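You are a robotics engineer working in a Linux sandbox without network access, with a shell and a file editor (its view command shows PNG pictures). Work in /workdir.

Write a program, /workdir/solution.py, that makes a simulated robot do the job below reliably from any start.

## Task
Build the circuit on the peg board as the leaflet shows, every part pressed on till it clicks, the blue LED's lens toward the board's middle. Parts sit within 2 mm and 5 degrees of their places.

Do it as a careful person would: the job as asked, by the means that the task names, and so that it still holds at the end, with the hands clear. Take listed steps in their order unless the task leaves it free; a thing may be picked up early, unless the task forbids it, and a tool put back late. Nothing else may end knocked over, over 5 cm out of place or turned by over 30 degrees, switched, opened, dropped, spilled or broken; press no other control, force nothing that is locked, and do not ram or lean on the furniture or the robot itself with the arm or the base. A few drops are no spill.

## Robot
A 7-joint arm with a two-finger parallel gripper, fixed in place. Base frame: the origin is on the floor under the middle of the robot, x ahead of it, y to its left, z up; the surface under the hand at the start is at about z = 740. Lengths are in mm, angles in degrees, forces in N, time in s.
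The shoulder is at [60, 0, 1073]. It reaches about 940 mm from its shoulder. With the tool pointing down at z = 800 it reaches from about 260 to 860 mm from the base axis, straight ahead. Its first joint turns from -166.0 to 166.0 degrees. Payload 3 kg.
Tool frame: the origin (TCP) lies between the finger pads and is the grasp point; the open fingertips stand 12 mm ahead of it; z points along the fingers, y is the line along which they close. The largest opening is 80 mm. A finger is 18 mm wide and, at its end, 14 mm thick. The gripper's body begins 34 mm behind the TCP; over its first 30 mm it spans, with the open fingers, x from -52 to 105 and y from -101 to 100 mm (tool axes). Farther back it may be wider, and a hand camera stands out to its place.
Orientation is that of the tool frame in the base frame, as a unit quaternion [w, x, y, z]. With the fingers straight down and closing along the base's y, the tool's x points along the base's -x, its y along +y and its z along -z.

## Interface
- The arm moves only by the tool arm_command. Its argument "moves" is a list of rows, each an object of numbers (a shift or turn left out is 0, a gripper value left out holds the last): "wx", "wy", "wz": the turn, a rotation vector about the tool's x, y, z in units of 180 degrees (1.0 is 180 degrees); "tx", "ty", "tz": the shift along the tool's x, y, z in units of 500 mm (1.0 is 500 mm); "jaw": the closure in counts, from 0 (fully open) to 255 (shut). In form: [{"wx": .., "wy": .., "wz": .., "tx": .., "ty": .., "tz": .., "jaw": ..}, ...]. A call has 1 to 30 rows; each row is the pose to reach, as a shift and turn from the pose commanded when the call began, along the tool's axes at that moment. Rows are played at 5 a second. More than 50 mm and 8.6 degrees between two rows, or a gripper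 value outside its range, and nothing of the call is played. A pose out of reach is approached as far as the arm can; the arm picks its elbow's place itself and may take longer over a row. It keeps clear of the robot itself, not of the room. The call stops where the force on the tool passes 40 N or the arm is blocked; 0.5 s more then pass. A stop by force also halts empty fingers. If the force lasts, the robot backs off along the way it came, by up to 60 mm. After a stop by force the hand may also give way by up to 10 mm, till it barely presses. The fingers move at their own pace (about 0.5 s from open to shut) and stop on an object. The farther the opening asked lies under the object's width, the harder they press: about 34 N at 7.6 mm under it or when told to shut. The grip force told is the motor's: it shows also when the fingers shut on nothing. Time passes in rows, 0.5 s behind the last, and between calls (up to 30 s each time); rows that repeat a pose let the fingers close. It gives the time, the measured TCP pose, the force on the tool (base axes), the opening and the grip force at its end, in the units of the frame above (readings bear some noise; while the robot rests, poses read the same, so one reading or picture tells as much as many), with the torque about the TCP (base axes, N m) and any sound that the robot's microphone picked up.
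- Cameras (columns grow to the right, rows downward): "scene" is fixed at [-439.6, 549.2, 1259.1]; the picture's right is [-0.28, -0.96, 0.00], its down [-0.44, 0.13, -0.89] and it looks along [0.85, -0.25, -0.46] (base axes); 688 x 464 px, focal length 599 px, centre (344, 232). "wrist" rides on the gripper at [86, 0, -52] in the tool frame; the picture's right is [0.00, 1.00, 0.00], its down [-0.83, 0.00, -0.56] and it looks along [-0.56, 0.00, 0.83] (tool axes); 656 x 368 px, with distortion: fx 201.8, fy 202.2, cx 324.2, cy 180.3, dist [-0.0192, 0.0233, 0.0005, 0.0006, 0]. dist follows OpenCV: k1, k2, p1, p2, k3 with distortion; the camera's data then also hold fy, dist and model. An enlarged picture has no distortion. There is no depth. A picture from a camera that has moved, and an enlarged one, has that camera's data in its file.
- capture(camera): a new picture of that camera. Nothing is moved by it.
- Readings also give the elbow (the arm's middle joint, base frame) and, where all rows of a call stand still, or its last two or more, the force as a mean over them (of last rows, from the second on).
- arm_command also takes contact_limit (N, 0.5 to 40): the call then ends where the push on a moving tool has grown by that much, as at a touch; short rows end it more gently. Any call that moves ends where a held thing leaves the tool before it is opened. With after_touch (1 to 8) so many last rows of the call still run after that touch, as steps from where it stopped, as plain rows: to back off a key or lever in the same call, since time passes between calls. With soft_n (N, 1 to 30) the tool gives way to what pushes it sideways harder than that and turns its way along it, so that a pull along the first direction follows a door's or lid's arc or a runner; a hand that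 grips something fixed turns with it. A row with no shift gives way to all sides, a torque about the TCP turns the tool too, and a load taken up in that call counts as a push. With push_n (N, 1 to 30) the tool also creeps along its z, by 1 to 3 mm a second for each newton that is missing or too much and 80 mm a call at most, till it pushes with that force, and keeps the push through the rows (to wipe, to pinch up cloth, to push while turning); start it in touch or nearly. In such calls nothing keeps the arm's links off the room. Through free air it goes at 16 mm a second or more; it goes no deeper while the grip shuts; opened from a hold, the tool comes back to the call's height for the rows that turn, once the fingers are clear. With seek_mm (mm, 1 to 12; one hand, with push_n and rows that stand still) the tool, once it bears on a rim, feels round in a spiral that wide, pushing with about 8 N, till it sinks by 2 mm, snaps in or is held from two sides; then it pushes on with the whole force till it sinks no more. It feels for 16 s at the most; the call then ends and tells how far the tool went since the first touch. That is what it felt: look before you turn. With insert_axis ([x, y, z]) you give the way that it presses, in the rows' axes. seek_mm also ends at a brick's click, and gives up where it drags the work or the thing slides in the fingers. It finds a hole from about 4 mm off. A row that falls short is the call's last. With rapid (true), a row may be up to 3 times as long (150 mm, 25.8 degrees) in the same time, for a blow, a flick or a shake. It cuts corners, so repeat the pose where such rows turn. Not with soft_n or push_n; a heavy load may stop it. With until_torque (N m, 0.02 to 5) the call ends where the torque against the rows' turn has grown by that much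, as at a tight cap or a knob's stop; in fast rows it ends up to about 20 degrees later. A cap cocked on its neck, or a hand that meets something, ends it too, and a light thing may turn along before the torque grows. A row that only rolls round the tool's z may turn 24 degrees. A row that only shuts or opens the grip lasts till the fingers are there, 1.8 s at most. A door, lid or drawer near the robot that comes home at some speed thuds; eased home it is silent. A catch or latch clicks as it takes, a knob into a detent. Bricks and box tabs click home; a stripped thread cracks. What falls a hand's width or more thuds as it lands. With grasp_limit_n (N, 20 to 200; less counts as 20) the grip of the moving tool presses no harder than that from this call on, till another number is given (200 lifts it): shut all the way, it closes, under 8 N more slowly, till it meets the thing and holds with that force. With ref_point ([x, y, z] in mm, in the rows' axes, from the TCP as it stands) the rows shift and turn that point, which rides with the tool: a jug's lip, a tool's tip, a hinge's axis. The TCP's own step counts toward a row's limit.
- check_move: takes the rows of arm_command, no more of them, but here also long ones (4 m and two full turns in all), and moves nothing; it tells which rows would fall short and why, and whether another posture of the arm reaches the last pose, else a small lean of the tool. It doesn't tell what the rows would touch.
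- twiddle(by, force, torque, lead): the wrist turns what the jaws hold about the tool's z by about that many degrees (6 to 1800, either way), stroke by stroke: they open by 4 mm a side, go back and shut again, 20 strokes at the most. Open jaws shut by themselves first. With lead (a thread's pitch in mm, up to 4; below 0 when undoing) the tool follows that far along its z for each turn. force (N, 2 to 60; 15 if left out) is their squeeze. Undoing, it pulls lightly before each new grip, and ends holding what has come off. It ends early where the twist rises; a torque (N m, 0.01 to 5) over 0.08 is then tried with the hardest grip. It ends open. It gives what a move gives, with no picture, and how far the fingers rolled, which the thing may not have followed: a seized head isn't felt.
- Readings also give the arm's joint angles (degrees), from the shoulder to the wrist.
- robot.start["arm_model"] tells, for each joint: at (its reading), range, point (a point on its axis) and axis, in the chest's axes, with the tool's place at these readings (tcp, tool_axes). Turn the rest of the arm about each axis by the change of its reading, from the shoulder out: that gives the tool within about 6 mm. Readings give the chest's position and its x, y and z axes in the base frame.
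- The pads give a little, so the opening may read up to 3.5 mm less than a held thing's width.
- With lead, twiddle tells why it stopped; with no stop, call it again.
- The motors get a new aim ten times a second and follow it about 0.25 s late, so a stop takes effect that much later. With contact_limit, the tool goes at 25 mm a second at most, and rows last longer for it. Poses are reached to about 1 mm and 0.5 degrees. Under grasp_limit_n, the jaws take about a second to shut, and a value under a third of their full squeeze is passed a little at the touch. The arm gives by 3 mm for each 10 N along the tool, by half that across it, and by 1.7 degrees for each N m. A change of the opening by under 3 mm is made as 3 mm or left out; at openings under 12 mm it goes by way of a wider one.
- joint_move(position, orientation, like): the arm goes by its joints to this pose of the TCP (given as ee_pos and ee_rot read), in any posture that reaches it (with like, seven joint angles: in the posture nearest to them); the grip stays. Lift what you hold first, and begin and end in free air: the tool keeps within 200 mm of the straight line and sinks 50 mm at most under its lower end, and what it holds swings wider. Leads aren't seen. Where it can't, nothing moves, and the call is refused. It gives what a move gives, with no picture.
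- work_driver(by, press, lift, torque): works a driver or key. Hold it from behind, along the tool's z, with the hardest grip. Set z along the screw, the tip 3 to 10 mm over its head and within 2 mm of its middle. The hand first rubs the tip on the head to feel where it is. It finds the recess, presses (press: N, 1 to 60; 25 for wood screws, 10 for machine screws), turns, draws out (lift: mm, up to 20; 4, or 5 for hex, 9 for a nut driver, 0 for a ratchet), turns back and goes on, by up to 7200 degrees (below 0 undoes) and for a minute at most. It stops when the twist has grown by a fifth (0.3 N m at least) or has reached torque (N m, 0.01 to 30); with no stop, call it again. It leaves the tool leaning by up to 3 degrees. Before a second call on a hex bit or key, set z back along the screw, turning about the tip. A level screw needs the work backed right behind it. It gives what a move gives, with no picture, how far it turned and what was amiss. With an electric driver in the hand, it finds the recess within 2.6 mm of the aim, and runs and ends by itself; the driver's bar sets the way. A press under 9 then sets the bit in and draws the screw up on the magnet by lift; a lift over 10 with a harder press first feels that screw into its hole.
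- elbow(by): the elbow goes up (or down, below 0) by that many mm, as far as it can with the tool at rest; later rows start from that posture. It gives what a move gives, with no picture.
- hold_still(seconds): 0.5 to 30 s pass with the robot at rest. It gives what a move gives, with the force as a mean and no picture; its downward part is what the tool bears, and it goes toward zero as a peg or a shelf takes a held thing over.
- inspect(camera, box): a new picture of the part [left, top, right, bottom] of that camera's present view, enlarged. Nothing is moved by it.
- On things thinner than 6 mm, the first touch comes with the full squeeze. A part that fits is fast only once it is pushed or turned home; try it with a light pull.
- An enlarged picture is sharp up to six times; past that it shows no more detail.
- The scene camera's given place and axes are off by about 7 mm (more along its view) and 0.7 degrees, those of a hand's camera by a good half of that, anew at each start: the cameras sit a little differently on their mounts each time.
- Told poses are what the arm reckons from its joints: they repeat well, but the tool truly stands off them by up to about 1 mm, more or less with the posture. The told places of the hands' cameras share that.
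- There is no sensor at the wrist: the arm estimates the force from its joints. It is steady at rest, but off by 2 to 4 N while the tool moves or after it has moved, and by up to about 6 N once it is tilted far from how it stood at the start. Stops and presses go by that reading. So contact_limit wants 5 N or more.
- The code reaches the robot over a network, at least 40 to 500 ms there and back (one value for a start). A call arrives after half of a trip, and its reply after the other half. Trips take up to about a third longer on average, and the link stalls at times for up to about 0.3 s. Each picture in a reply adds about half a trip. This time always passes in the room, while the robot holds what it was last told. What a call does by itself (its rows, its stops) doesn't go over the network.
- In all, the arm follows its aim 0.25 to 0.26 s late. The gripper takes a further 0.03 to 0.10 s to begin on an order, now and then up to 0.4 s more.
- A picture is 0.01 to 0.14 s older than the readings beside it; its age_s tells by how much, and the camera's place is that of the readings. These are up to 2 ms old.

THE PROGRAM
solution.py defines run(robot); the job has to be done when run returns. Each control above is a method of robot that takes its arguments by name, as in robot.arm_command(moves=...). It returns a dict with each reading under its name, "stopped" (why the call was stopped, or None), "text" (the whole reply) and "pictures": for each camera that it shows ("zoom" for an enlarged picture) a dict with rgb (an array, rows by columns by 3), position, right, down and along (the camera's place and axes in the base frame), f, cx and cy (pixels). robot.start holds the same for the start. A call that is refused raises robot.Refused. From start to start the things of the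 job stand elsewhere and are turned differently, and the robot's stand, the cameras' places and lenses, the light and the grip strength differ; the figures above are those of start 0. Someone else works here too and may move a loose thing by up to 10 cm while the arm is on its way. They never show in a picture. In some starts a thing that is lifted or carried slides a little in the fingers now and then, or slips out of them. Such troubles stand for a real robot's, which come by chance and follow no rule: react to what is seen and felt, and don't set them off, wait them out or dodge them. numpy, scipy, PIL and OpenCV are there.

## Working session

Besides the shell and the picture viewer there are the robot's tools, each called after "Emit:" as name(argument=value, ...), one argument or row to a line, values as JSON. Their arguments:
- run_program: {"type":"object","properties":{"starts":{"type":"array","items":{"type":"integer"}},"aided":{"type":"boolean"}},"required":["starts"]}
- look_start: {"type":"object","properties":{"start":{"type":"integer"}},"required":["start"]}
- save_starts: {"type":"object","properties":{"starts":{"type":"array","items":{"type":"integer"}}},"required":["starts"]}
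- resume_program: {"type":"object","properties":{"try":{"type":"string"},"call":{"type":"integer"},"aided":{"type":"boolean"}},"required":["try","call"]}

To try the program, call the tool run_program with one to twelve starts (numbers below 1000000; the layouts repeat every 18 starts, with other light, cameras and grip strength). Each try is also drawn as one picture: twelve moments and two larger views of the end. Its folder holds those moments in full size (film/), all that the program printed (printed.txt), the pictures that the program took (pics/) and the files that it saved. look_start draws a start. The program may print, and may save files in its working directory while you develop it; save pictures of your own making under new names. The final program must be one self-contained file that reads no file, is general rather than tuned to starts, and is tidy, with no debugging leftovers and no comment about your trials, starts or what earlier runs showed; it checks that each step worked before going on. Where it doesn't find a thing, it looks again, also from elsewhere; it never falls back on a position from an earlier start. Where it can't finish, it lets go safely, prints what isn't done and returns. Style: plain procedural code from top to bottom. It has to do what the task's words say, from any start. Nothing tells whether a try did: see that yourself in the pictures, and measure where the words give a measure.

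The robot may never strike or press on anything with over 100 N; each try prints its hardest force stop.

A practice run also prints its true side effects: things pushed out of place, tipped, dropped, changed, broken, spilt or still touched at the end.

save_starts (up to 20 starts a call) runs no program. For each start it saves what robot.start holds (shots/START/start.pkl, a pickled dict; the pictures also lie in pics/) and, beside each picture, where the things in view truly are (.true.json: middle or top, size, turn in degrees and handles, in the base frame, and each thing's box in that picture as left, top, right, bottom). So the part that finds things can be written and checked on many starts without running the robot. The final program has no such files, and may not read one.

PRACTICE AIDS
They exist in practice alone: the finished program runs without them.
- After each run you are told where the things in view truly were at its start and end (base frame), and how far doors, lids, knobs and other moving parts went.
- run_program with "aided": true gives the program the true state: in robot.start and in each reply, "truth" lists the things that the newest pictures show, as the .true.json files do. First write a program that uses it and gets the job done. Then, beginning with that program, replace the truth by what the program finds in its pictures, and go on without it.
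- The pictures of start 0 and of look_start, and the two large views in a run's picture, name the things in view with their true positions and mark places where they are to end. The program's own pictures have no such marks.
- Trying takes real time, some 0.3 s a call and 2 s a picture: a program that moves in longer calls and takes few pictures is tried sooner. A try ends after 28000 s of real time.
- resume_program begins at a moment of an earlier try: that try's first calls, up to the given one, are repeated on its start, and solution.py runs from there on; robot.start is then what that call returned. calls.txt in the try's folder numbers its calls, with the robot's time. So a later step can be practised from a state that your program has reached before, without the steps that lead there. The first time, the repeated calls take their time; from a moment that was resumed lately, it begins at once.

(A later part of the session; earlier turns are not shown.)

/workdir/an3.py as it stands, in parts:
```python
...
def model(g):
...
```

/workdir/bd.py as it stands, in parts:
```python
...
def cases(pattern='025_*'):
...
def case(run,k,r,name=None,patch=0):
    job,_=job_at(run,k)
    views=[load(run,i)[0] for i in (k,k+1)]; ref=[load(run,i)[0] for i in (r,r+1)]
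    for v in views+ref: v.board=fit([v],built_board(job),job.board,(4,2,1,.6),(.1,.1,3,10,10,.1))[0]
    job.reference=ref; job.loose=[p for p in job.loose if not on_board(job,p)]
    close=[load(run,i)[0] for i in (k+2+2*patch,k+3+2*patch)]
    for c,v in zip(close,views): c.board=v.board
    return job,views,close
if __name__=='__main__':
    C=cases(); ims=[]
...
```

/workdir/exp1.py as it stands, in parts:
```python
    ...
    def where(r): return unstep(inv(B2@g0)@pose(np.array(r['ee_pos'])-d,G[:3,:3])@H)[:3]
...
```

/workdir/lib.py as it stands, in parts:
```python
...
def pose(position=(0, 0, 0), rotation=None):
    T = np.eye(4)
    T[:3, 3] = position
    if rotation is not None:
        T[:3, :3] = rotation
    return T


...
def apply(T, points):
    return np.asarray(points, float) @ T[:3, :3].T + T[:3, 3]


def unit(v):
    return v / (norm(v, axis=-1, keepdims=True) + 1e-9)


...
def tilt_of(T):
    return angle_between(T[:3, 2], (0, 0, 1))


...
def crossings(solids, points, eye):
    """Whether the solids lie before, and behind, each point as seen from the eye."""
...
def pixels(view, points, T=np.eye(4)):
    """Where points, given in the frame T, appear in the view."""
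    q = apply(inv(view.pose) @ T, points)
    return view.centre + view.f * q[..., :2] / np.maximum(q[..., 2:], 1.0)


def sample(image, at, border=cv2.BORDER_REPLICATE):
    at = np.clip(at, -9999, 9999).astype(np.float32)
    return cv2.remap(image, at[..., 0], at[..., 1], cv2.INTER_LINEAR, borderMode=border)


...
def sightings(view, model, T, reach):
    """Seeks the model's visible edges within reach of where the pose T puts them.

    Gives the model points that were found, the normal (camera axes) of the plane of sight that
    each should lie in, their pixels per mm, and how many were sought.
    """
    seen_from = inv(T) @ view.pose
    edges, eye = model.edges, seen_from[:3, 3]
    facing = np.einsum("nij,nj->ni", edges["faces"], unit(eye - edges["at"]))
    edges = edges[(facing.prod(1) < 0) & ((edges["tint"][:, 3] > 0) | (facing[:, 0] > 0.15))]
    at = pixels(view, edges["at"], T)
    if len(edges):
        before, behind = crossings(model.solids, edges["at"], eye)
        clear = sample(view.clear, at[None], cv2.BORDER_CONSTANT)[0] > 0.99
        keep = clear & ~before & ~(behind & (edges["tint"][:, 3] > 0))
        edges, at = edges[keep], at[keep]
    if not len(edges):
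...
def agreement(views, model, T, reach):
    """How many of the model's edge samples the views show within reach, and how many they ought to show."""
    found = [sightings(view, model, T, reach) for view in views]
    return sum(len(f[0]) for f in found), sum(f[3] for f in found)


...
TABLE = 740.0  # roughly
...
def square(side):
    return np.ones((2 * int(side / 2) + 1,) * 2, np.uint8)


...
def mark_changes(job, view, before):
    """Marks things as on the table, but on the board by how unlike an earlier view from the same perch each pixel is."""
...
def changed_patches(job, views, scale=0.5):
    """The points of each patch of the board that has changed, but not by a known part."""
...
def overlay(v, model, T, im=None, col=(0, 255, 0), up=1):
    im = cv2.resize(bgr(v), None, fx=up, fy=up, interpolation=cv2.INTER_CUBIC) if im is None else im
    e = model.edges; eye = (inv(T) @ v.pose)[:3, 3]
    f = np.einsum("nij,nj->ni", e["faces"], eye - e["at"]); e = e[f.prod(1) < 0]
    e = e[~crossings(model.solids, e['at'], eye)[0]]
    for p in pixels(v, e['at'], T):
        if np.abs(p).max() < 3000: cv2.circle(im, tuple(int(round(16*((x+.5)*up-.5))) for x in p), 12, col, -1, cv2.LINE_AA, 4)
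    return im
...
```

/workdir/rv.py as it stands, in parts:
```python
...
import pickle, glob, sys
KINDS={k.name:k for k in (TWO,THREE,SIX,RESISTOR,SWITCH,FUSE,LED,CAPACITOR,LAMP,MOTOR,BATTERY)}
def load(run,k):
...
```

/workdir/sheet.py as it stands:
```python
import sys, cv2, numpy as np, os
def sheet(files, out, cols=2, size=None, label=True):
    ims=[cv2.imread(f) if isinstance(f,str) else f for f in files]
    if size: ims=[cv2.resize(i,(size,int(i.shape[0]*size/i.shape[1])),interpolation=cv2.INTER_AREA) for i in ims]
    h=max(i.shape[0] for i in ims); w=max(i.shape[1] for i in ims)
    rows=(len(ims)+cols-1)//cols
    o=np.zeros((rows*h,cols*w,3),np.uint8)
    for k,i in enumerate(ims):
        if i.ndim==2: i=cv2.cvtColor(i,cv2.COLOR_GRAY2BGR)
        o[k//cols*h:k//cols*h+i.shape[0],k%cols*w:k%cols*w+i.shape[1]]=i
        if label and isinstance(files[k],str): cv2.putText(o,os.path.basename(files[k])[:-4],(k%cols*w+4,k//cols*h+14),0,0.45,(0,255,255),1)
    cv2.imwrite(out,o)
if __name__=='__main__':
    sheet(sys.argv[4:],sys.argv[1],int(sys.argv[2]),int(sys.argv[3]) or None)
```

View /workdir/view/b.jpg

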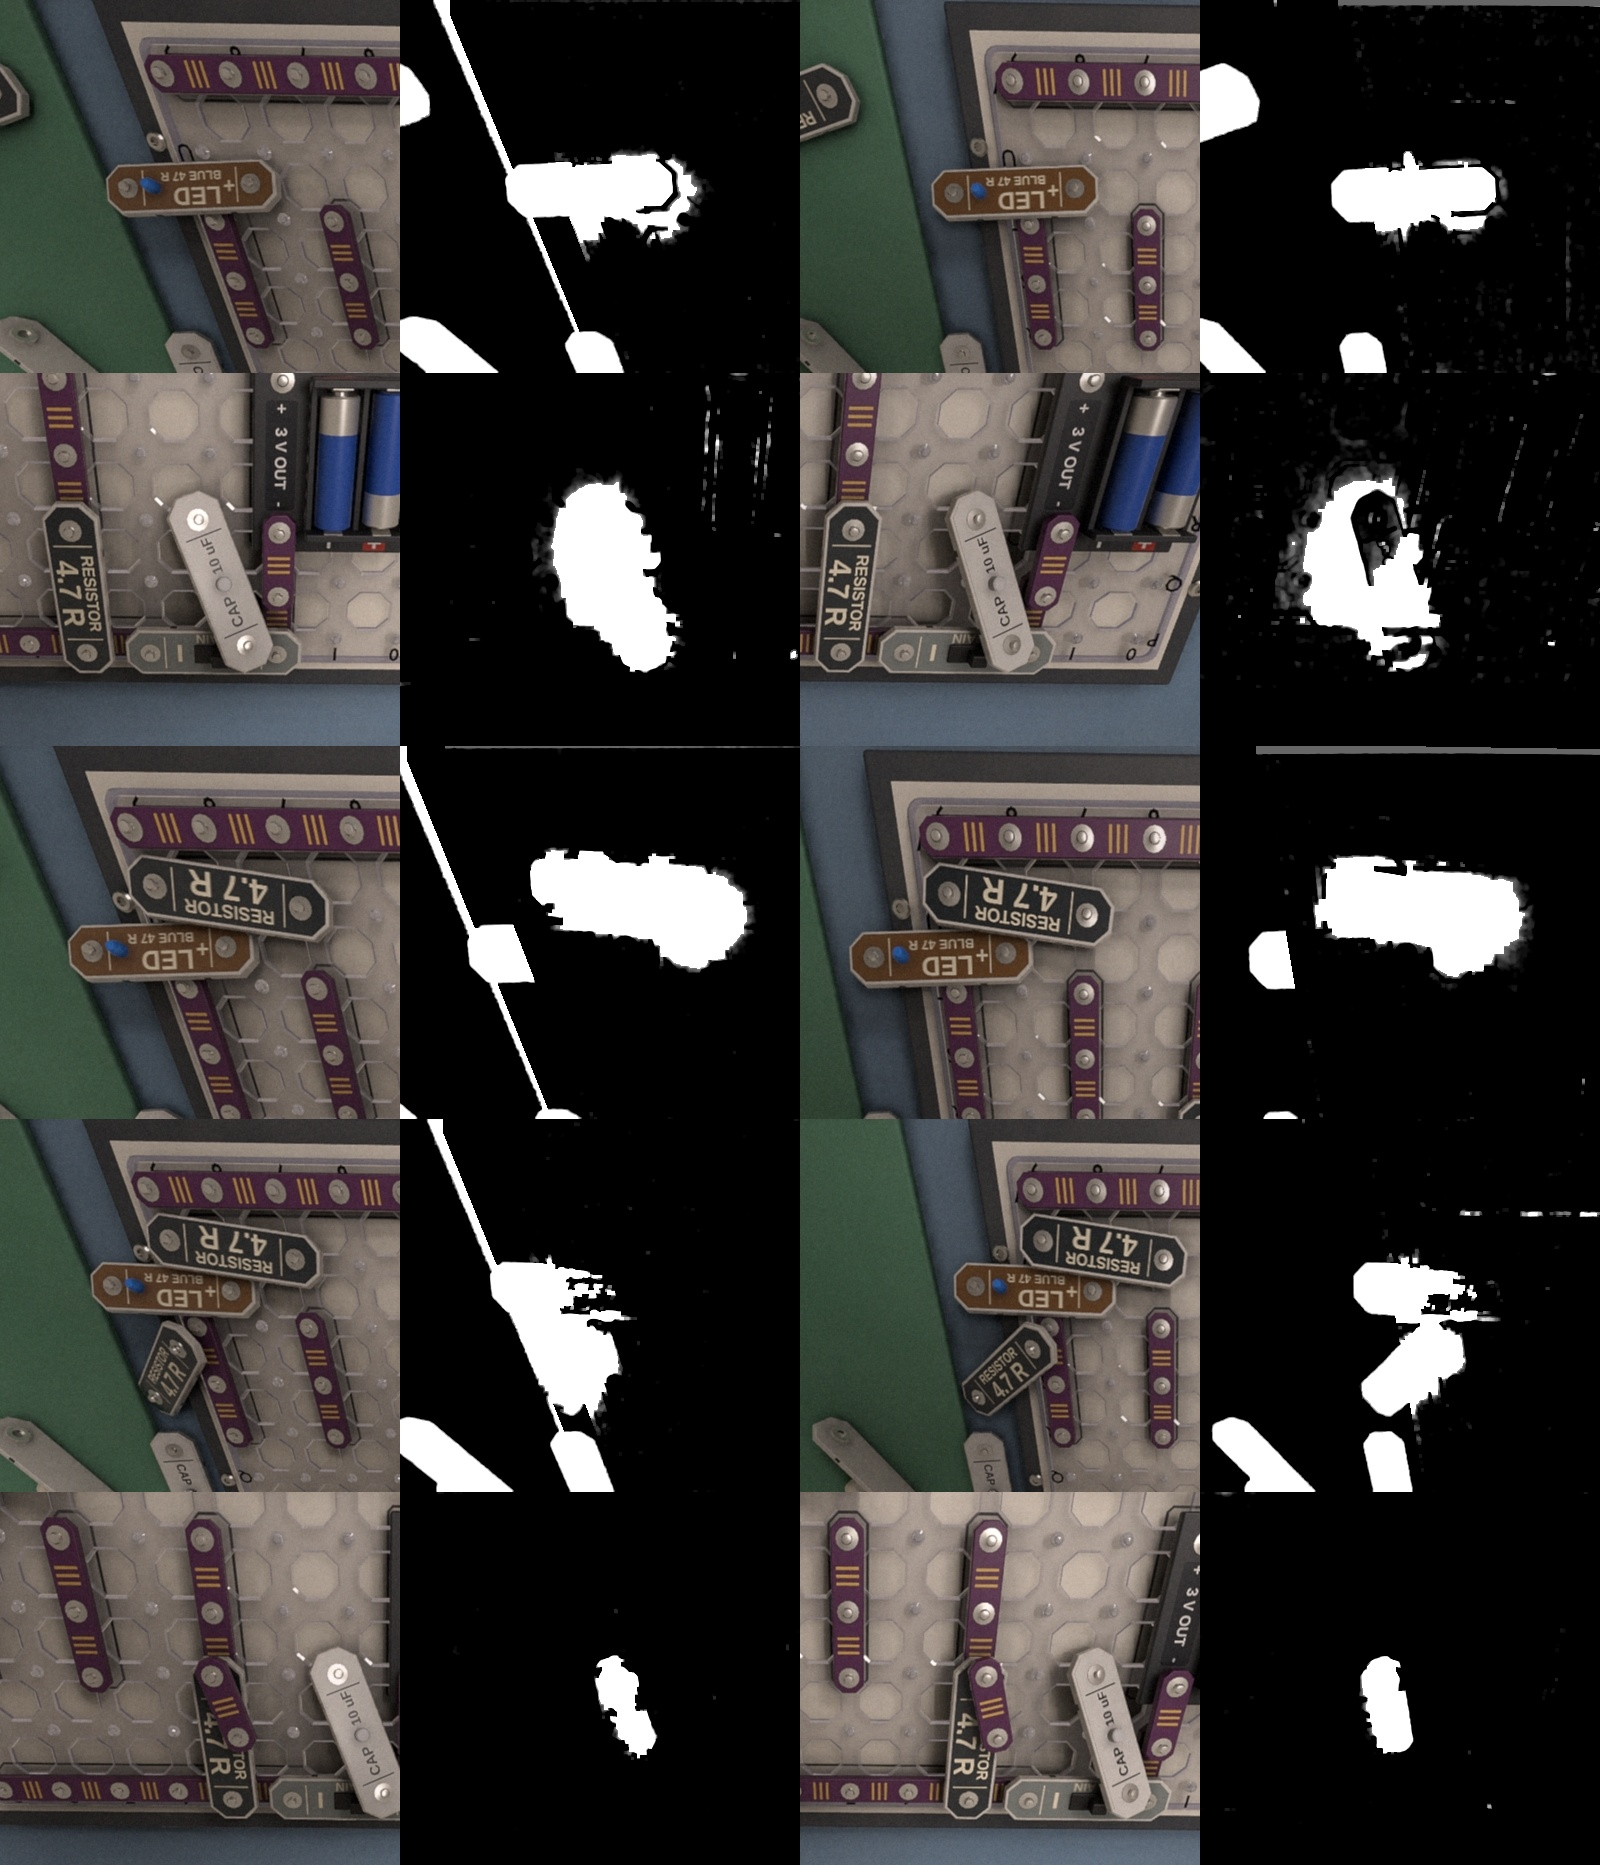

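View /workdir/view/a.jpg

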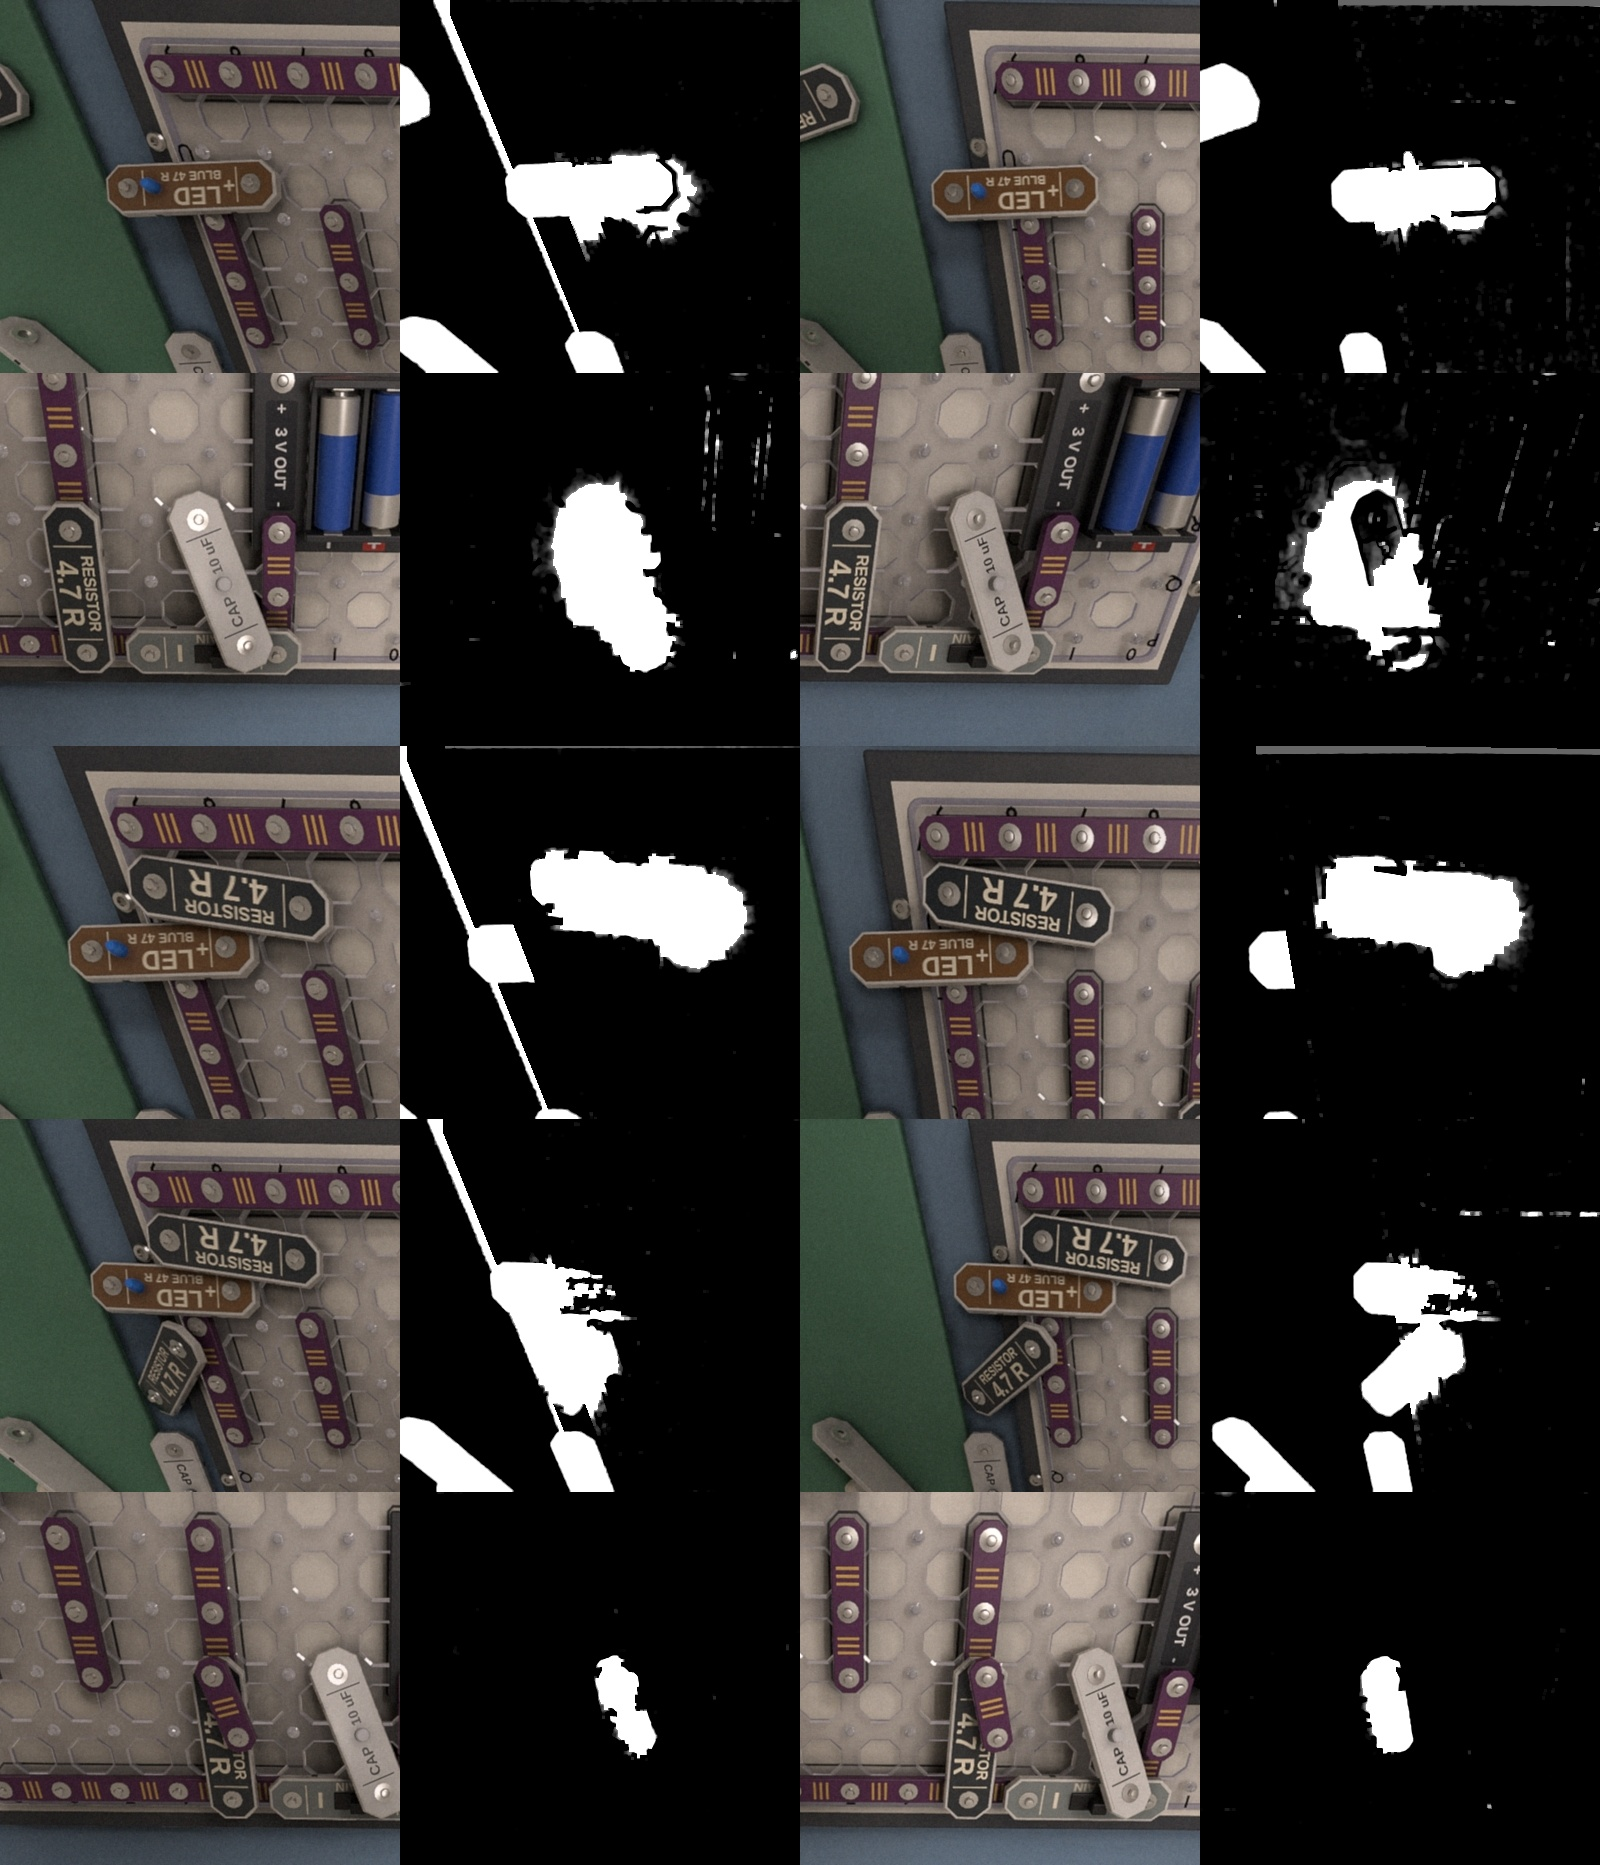

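```bash
cd /workdir && sed -i 's/LAMP,MOTOR,BATTERY)}/LAMP,MOTOR,BATTERY,OVERTURNED)}/' rv.py && nproc && cat > hunt0.py <<'EOF'
from bd import *
import time
def visible(model, eye):
    edges = model.edges
    facing = np.einsum("nij,nj->ni", edges["faces"], unit(eye - edges["at"]))
    before, behind = crossings(model.solids, edges["at"], eye)
    return (facing.prod(1) < 0) & ~before & np.where(edges["tint"][:, 3] > 0, ~behind, facing[:, 0] > 0.15)

def grain(view, eps=0.03):
    image = np.log(cv2.GaussianBlur(view.image[..., :3], (0, 0), 0.7) + 20)
    dy, dx = np.gradient(image, axis=(0, 1))
    xx, xy, yy = (dx * dx).mean(2), (dx * dy).mean(2), (dy * dy).mean(2)
    scale = view.f / (view.pose[2, 3] - TABLE)
    thing = cv2.dilate(view.image[..., 3] * view.known / 255, square(3 * scale))
    return np.dstack([(yy - xx) / (xx + yy + eps ** 2), -2 * xy / (xx + yy + eps ** 2), thing]).astype(np.float32) * thing[..., None]

def steps(v):
    T = np.tile(np.eye(4), (len(v), 1, 1))
    T[:, :3, 3], T[:, :3, :3] = v[:, :3], Rotation.from_rotvec(v[:, 3:], degrees=True).as_matrix()
    return T

def hunt(job, views, kind, points, N=12000, w=0.15):
    dice = job.dice
    sights = unit(dice.normal(size=(300, 3)))
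    shown = np.array([visible(kind, 250 * s) for s in sights], np.float32)
    grains = [grain(view) for view in views]
    v = np.zeros((N, 6)); v[:, :3] = points[dice.integers(len(points), size=N)] + dice.normal(0, (3, 3, 8), (N, 3)) + (0, 0, 10); v[:, 5] = dice.uniform(0, 360, N)
    poses = steps(v) @ steps(np.outer(dice.normal(0, 15, N), np.eye(6)[4])) @ steps(np.outer(dice.normal(0, 1, N) * dice.choice((20, 100), N), np.eye(6)[3])) @ pose((0, -kind.middle, 0))
    def scores(poses, maps, stride):
        total = 0
        e = kind.edges[::stride]
        at, along = np.c_[e["at"], np.ones(len(e))].T.astype(np.float32), e["along"].T.astype(np.float32)
        for view, m in zip(views, maps):
            P = (inv(view.pose) @ poses)[:, :3].astype(np.float32)
            q, a = P @ at, P[..., :3] @ along
            xy = q[:, :2] / q[:, 2:]
            u, v = (a[:, :2] - xy * a[:, 2:]).transpose(1, 0, 2)
            g = sample(m, np.float32(view.centre) + view.f * xy.transpose(0, 2, 1), cv2.BORDER_CONSTANT)
            eye = -np.einsum("nij,ni->nj", P[..., :3], P[..., 3])
            seen = shown[:, ::stride][np.argmax(eye @ sights.T, 1)]
            total = total + (seen * ((g[..., 0] * (u * u - v * v) + 2 * g[..., 1] * u * v) / (u * u + v * v + .05) + w * (g[..., 2] - 1))).sum(1)
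            cnt = seen.sum(1)
        return total - 1e3 * ((poses[:, 2, :3] @ kind.corners.T).min(1) + poses[:, 2, 3] < job.table - 3), cnt
    spread = np.array([1.5, 1, 1.5, 150 / kind.size[1] ** 1.4, 80 / kind.size[0], 60 / kind.size[0]])
    for blur, chains, stride in ((3, 600, 3), (2, 300, 3), (1.2, 100, 2), (0.6, 30, 1), (0.3, 8, 1)):
        maps = [cv2.GaussianBlur(g, (0, 0), blur * view.f / (view.pose[2, 3] - TABLE)) for g, view in zip(grains, views)]
        s = scores(poses, maps, stride)[0]
        order = np.argsort(-s)[:chains]; poses, s = poses[order], s[order]
        for _ in range(60):
            new = poses @ steps(dice.normal(0, 1, (chains, 6)) * spread * blur * (dice.random((chains, 6)) < 0.5))
            t = scores(new, maps, stride)[0]
            poses[t > s], s = new[t > s], np.maximum(s, t)
    b = np.argmax(s); sc, cnt = scores(poses[b:b+1], maps, 1)
    return poses[b], s[b], s[b] / cnt[0] / 2

def one(c):
    job,views,close=case(*c); kind=KINDS[c[3]]
    P=changed_patches(job,views)
    for v,b in zip(close,job.reference): mark_changes(job,v,b)
    out=[]; t=time.time()
    for seed in range(3):
        job.dice=np.random.default_rng(seed); out.append(hunt(job,close,kind,P[0]))
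    T,s,r=max(out,key=lambda o:o[1])
    txt=f"{c[0][-2:]} {c[3]:16s} {T[:3,3].round()} tilt {tilt_of(T):.0f} score {s:.0f} {r:.2f} all {[round(float(o[1])) for o in out]} print {agreement(close,kind.print,T,.8)} {(time.time()-t)/3:.1f}s"
    ims=[]
    for v in close:
        im=overlay(v,kind,T); x,y=pixels(v,apply(T,(0,kind.middle,0))).astype(int); im=cv2.copyMakeBorder(im,200,200,200,200,0)
        ims.append(cv2.resize(im[y+80:y+320,x+80:x+320],(200,200),interpolation=cv2.INTER_AREA))
    return txt,ims
if __name__=='__main__':
    from multiprocessing import Pool
    cv2.setNumThreads(1)
    R=Pool(4).map(one,cases(),1)
    for i,(t,_) in enumerate(R): print(i,t)
    sheet([im for _,ims in R for im in ims],'view/a.jpg',8,200)
EOF
OMP_NUM_THREADS=1 python hunt0.py
```

```text
2
0 19 LED              [497. -56. 765.] tilt 27 score 341 0.82 all [341, 341, 341] print (285, 288) 2.4s
1 19 capacitor        [588. 123. 775.] tilt 35 score 123 0.70 all [123, 122, 123] print (45, 48) 1.9s
2 19 resistor         [478. -21. 765.] tilt 12 score 354 0.86 all [353, 354, 353] print (288, 288) 2.0s
3 19 resistor         [535. -79. 760.] tilt 24 score 313 0.76 all [312, 312, 313] print (272, 283) 2.1s
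4 19 two-stud link    [575.  66. 779.] tilt 2 score 130 0.74 all [129, 130, 129] print (100, 100) 1.6s
5 26 fuse             [580. 362. 747.] tilt 10 score 264 0.64 all [264, 263, 261] print (12, 288) 2.1s
6 26 motor            [407. 346. 749.] tilt 86 score 164 0.37 all [164, 152, 157] print (93, 183) 2.7s
7 26 two-stud link    [499. 442. 762.] tilt 13 score 133 0.76 all [133, 133, 132] print (100, 100) 1.7s
8 26 capacitor        [403. 548. 771.] tilt 23 score 80 0.45 all [78, 80, 76] print (45, 48) 1.6s
9 26 switch           [420. 453. 768.] tilt 9 score 301 0.72 all [301, 301, 301] print (285, 288) 2.1s
10 26 two-stud link    [463. 557. 754.] tilt 27 score 91 0.52 all [89, 91, 90] print (91, 92) 1.5s
11 26 lamp             [503. 452. 769.] tilt 2 score 335 0.82 all [335, 333, 334] print (277, 278) 2.9s
12 26 resistor         [326. 487. 781.] tilt 1 score 350 0.84 all [350, 350, 350] print (286, 288) 1.9s
13 29 switch           [437. 410. 764.] tilt 1 score 267 0.64 all [267, 266, 267] print (288, 288) 2.6s
14 29 battery          [399. 445. 765.] tilt 3 score 241 0.69 all [233, 241, 236] print (102, 105) 3.8s
15 29 three-stud link  [294. 444. 766.] tilt 1 score 221 0.79 all [221, 221, 221] print (168, 168) 2.7s
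16 29 capacitor        [291. 542. 765.] tilt 12 score 87 0.50 all [87, 87, 87] print (37, 48) 2.2s
17 29 resistor         [293. 566. 766.] tilt 29 score 313 0.76 all [313, 313, 313] print (277, 285) 2.2s
18 29 three-stud link  [278. 412. 766.] tilt 74 score 93 0.34 all [92, 92, 93] print (29, 78) 2.4s
19 29 resistor         [329. 518. 768.] tilt 11 score 348 0.84 all [348, 348, 348] print (287, 288) 1.8s
20 29 two-stud link    [425. 503. 769.] tilt 47 score 108 0.60 all [107, 108, 106] print (96, 100) 1.6s
21 32 capacitor        [298. 452. 768.] tilt 22 score 102 0.58 all [102, 101, 101] print (48, 48) 1.7s
22 32 resistor         [433. 330. 768.] tilt 8 score 352 0.85 all [351, 352, 351] print (288, 288) 2.1s
23 32 motor            [270. 458. 775.] tilt 66 score 130 0.31 all [127, 123, 130] print (115, 256) 2.7s
24 32 capacitor        [445. 457. 780.] tilt 2 score 134 0.76 all [133, 133, 134] print (48, 48) 1.8s
25 32 two-stud link    [354. 548. 765.] tilt 25 score 121 0.67 all [121, 119, 121] print (96, 96) 1.8s
26 32 LED              [469. 352. 769.] tilt 15 score 323 0.78 all [323, 322, 322] print (288, 288) 1.3s
27 32 resistor         [343. 413. 766.] tilt 15 score 350 0.84 all [350, 349, 350] print (288, 288) 1.0s
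```

View /workdir/view/a.jpg

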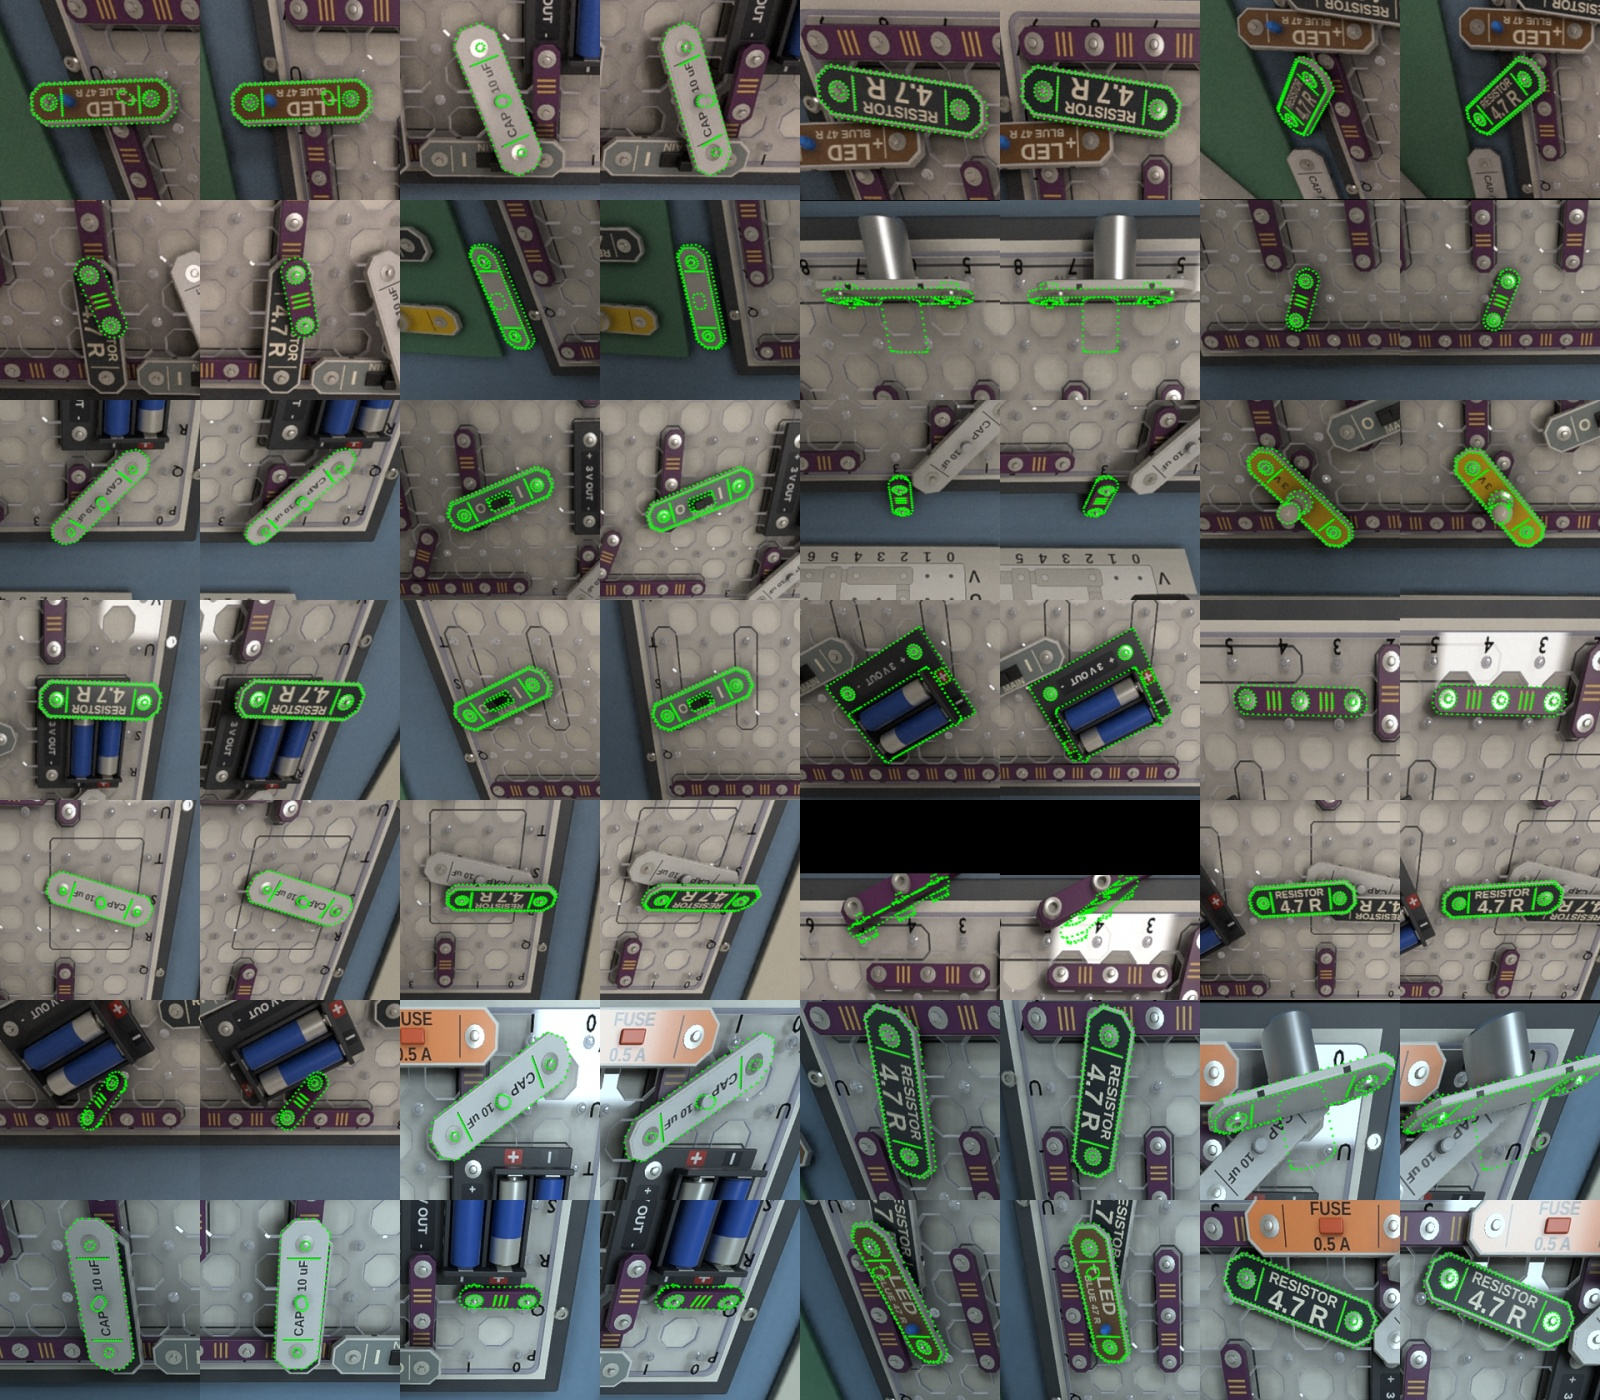

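```bash
cd /workdir && python - <<'EOF'
def sub(path, old, new):
    s=open(path).read(); assert s.count(old)==1, (path, old, s.count(old)); open(path,'w').write(s.replace(old,new))
EOF
cat > hunt1.py <<'EOF'
from hunt0 import *
import os
BEH=int(os.environ.get('BEH',1)); PEN=float(os.environ.get('PEN',.3)); EPS=float(os.environ.get('EPS',.03))
def visible(model, eye):
    edges = model.edges
    facing = np.einsum("nij,nj->ni", edges["faces"], unit(eye - edges["at"]))
    before, behind = crossings(model.solids, edges["at"], eye)
    return (facing.prod(1) < 0) & ~before & np.where(edges["tint"][:, 3] > 0, ~behind | bool(BEH), facing[:, 0] > 0.15)
SIGHTS = unit(np.random.default_rng(0).normal(size=(300, 3)))
def likeness(views, maps, edges, shown, poses, w=0.15):
    at, along = np.c_[edges["at"], np.ones(len(edges))].T.astype(np.float32), edges["along"].T.astype(np.float32)
    total = count = 0
    for view, m in zip(views, maps):
        P = (inv(view.pose) @ poses)[:, :3].astype(np.float32)
        q, a = P @ at, P[..., :3] @ along
        xy = q[:, :2] / q[:, 2:]
        u, v = (a[:, :2] - xy * a[:, 2:]).transpose(1, 0, 2)
        g = sample(m, np.float32(view.centre) + view.f * xy.transpose(0, 2, 1), cv2.BORDER_CONSTANT)
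        seen = shown[np.argmin(np.einsum("nij,ni->nj", P[..., :3], P[..., 3]) @ SIGHTS.T, 1)]
        total += (seen * ((g[..., 0] * (u * u - v * v) + 2 * g[..., 1] * u * v) / (u * u + v * v + .05) + w * (g[..., 2] - 1))).sum(1)
        count += seen.sum(1)
    return total, count

def hunt(job, views, kind, points, N=4000):
    dice = job.dice
    shown = np.array([visible(kind, 250 * s) for s in SIGHTS], np.float32)
    grains = [grain(view, EPS) for view in views]
    spread = np.array([1.5, 1, 1.5, 150 / kind.size[1] ** 1.4, 80 / kind.size[0], 60 / kind.size[0]])
    out = []
    for roll in (0, 90, -90, 180):
        v = np.zeros((N, 6)); v[:, :3] = points[dice.integers(len(points), size=N)] + dice.normal(0, (3, 3, 8), (N, 3)) + (0, 0, 10); v[:, 5] = dice.uniform(0, 360, N)
        poses = steps(v) @ steps(np.outer(dice.normal(0, 15, N), np.eye(6)[4])) @ steps(np.outer(dice.normal(roll, 25, N), np.eye(6)[3])) @ pose((0, -kind.middle, 0))
        for blur, chains, stride in ((3, 250, 3), (2, 120, 3), (1.2, 40, 2), (0.6, 12, 1), (0.3, 4, 1)):
            maps = [cv2.GaussianBlur(g, (0, 0), blur * view.f / (view.pose[2, 3] - TABLE)) for g, view in zip(grains, views)]
            def scores(poses):
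                t, c = likeness(views, maps, kind.edges[::stride], shown[:, ::stride], poses)
                return t - PEN * 0.3 / max(blur, .3) * c - 1e3 * ((poses[:, 2, :3] @ kind.corners.T).min(1) + poses[:, 2, 3] < job.table - 3)
            s = scores(poses)
            order = np.argsort(-s)[:chains]; poses, s = poses[order], s[order]
            for _ in range(60):
                new = poses @ steps(dice.normal(0, 1, (chains, 6)) * spread * blur * (dice.random((chains, 6)) < 0.5))
                t = scores(new)
                poses[t > s], s = new[t > s], np.maximum(s, t)
        T = poses[np.argmax(s)]; n = len(kind.contour.edges)
        t, c = likeness(views, maps, kind.edges[:n], shown[:, :n], T[None])
        a, m = agreement(views, kind.print, T, 0.8)
        out.append((t[0] + .5 * a - .35 * (c[0] + .5 * m), (t[0] + .5 * a) / (c[0] + .5 * m), T, t[0] / c[0], a, m))
    return sorted(out, key=lambda o: -o[0])

def one(c):
    job,views,close=case(*c); kind=KINDS[c[3]]
    P=changed_patches(job,views)
    for v,b in zip(close,job.reference): mark_changes(job,v,b)
    t=time.time(); out=hunt(job,close,kind,P[0]); s,r,T,rc,a,m=out[0]
    txt=f"{c[0][-2:]} {c[3]:16s} {T[:3,3].round()} merit {s:.0f} share {r:.2f} contour {rc:.2f} print {a}/{m} all {[(round(float(o[0])),round(tilt_of(o[2]))) for o in out]} {(time.time()-t):.1f}s"
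    ims=[]
    for v in close:
        im=overlay(v,kind,T); x,y=pixels(v,apply(T,(0,kind.middle,0))).astype(int); im=cv2.copyMakeBorder(im,200,200,200,200,0)
        ims.append(cv2.resize(im[y+80:y+320,x+80:x+320],(200,200),interpolation=cv2.INTER_AREA))
    return txt,ims
if __name__=='__main__':
    from multiprocessing import Pool
    cv2.setNumThreads(1)
    C=cases(); I=[int(x) for x in sys.argv[1:]] or range(len(C))
    R=Pool(2).map(one,[C[i] for i in I],1)
    for i,(t,_) in zip(I,R): print(i,t)
    sheet([im for _,ims in R for im in ims],'view/a.jpg',8,200)
EOF
export OMP_NUM_THREADS=1; BEH=0 python hunt1.py 1 5 6 8 10 16 18 21 23;  BEH=1 EPS=.015 python hunt1.py 1 5 6 8 10 16 18 21 23; BEH=1 python hunt1.py 1 5 6 8 10 16 18 21 23
```

```text
1 19 capacitor        [588. 123. 775.] merit 69 share 0.80 contour 0.78 print 45/48 all [(69, 35), (67, 35), (65, 35), (55, 145)] 1.3s
5 26 fuse             [580. 362. 747.] merit 17 share 0.41 contour 0.83 print 13/287 all [(17, 10), (13, 9), (-19, 109), (-19, 109)] 1.5s
6 26 motor            [404. 348. 759.] merit 22 share 0.42 contour 0.29 print 155/259 all [(22, 77), (21, 75), (0, 85), (-12, 86)] 1.8s
8 26 capacitor        [404. 549. 767.] merit 23 share 0.50 contour 0.46 print 35/48 all [(23, 16), (22, 157), (5, 64), (-6, 67)] 1.2s
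10 26 two-stud link    [464. 557. 753.] merit 39 share 0.67 contour 0.47 print 91/92 all [(39, 27), (38, 27), (36, 26), (15, 152)] 1.2s
16 29 capacitor        [290. 542. 762.] merit 42 share 0.68 contour 0.68 print 0/0 all [(42, 170), (41, 176), (40, 175), (39, 170)] 1.2s
18 29 three-stud link  [274. 407. 754.] merit 16 share 0.46 contour 0.36 print 54/71 all [(16, 156), (15, 158), (14, 153), (5, 162)] 1.6s
21 32 capacitor        [297. 452. 767.] merit 39 share 0.61 contour 0.53 print 48/48 all [(39, 21), (39, 30), (39, 21), (27, 150)] 1.2s
23 32 motor            [295. 461. 764.] merit 17 share 0.48 contour 0.48 print 0/0 all [(17, 158), (16, 157), (1, 29), (-21, 90)] 2.0s
1 19 capacitor        [588. 123. 775.] merit 65 share 0.65 contour 0.62 print 42/48 all [(65, 34), (64, 34), (63, 34), (51, 145)] 1.3s
5 26 fuse             [581. 361. 746.] merit 10 share 0.38 contour 0.65 print 12/288 all [(10, 11), (5, 10), (-20, 109), (-28, 109)] 1.5s
6 26 motor            [406. 346. 756.] merit 12 share 0.38 contour 0.28 print 149/259 all [(12, 75), (8, 86), (4, 86), (-22, 87)] 2.0s
8 26 capacitor        [408. 545. 756.] merit 13 share 0.41 contour 0.41 print 0/0 all [(13, 63), (12, 64), (4, 76), (2, 118)] 1.3s
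10 26 two-stud link    [463. 557. 754.] merit 47 share 0.64 contour 0.50 print 90/92 all [(47, 27), (44, 27), (43, 28), (27, 154)] 1.2s
16 29 capacitor        [291. 542. 767.] merit 40 share 0.53 contour 0.51 print 37/48 all [(40, 4), (39, 5), (37, 176), (34, 172)] 1.3s
18 29 three-stud link  [274. 407. 755.] merit 29 share 0.49 contour 0.44 print 54/71 all [(29, 151), (29, 155), (28, 159), (21, 156)] 1.7s
21 32 capacitor        [297. 452. 767.] merit 36 share 0.52 contour 0.46 print 48/48 all [(36, 21), (35, 22), (34, 22), (28, 159)] 1.2s
23 32 motor            [295. 461. 763.] merit 16 share 0.43 contour 0.43 print 0/0 all [(16, 166), (-4, 90), (-4, 63), (-16, 90)] 2.1s
1 19 capacitor        [588. 123. 775.] merit 57 share 0.62 contour 0.59 print 40/48 all [(57, 34), (57, 34), (57, 35), (45, 146)] 1.6s
5 26 fuse             [578. 362. 746.] merit 59 share 0.69 contour 0.69 print 0/0 all [(59, 157), (3, 9), (0, 10), (-11, 62)] 1.5s
6 26 motor            [406. 346. 754.] merit 11 share 0.38 contour 0.27 print 151/258 all [(11, 75), (0, 86), (-23, 93), (-28, 87)] 2.0s
8 26 capacitor        [408. 545. 756.] merit 5 share 0.38 contour 0.38 print 0/0 all [(5, 64), (5, 64), (-4, 117), (-10, 68)] 1.3s
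10 26 two-stud link    [463. 557. 754.] merit 41 share 0.60 contour 0.45 print 91/92 all [(41, 28), (40, 27), (38, 27), (15, 153)] 1.2s
16 29 capacitor        [291. 541. 763.] merit 31 share 0.53 contour 0.53 print 0/0 all [(31, 176), (30, 174), (28, 3), (22, 168)] 1.4s
18 29 three-stud link  [274. 407. 755.] merit 22 share 0.45 contour 0.39 print 54/71 all [(22, 156), (21, 155), (19, 155), (17, 157)] 1.7s
21 32 capacitor        [297. 452. 767.] merit 28 share 0.48 contour 0.41 print 48/48 all [(28, 22), (26, 21), (26, 21), (18, 159)] 1.4s
23 32 motor            [269. 455. 774.] merit 20 share 0.45 contour 0.45 print 0/0 all [(20, 112), (-11, 90), (-15, 90), (-21, 29)] 1.9s
```

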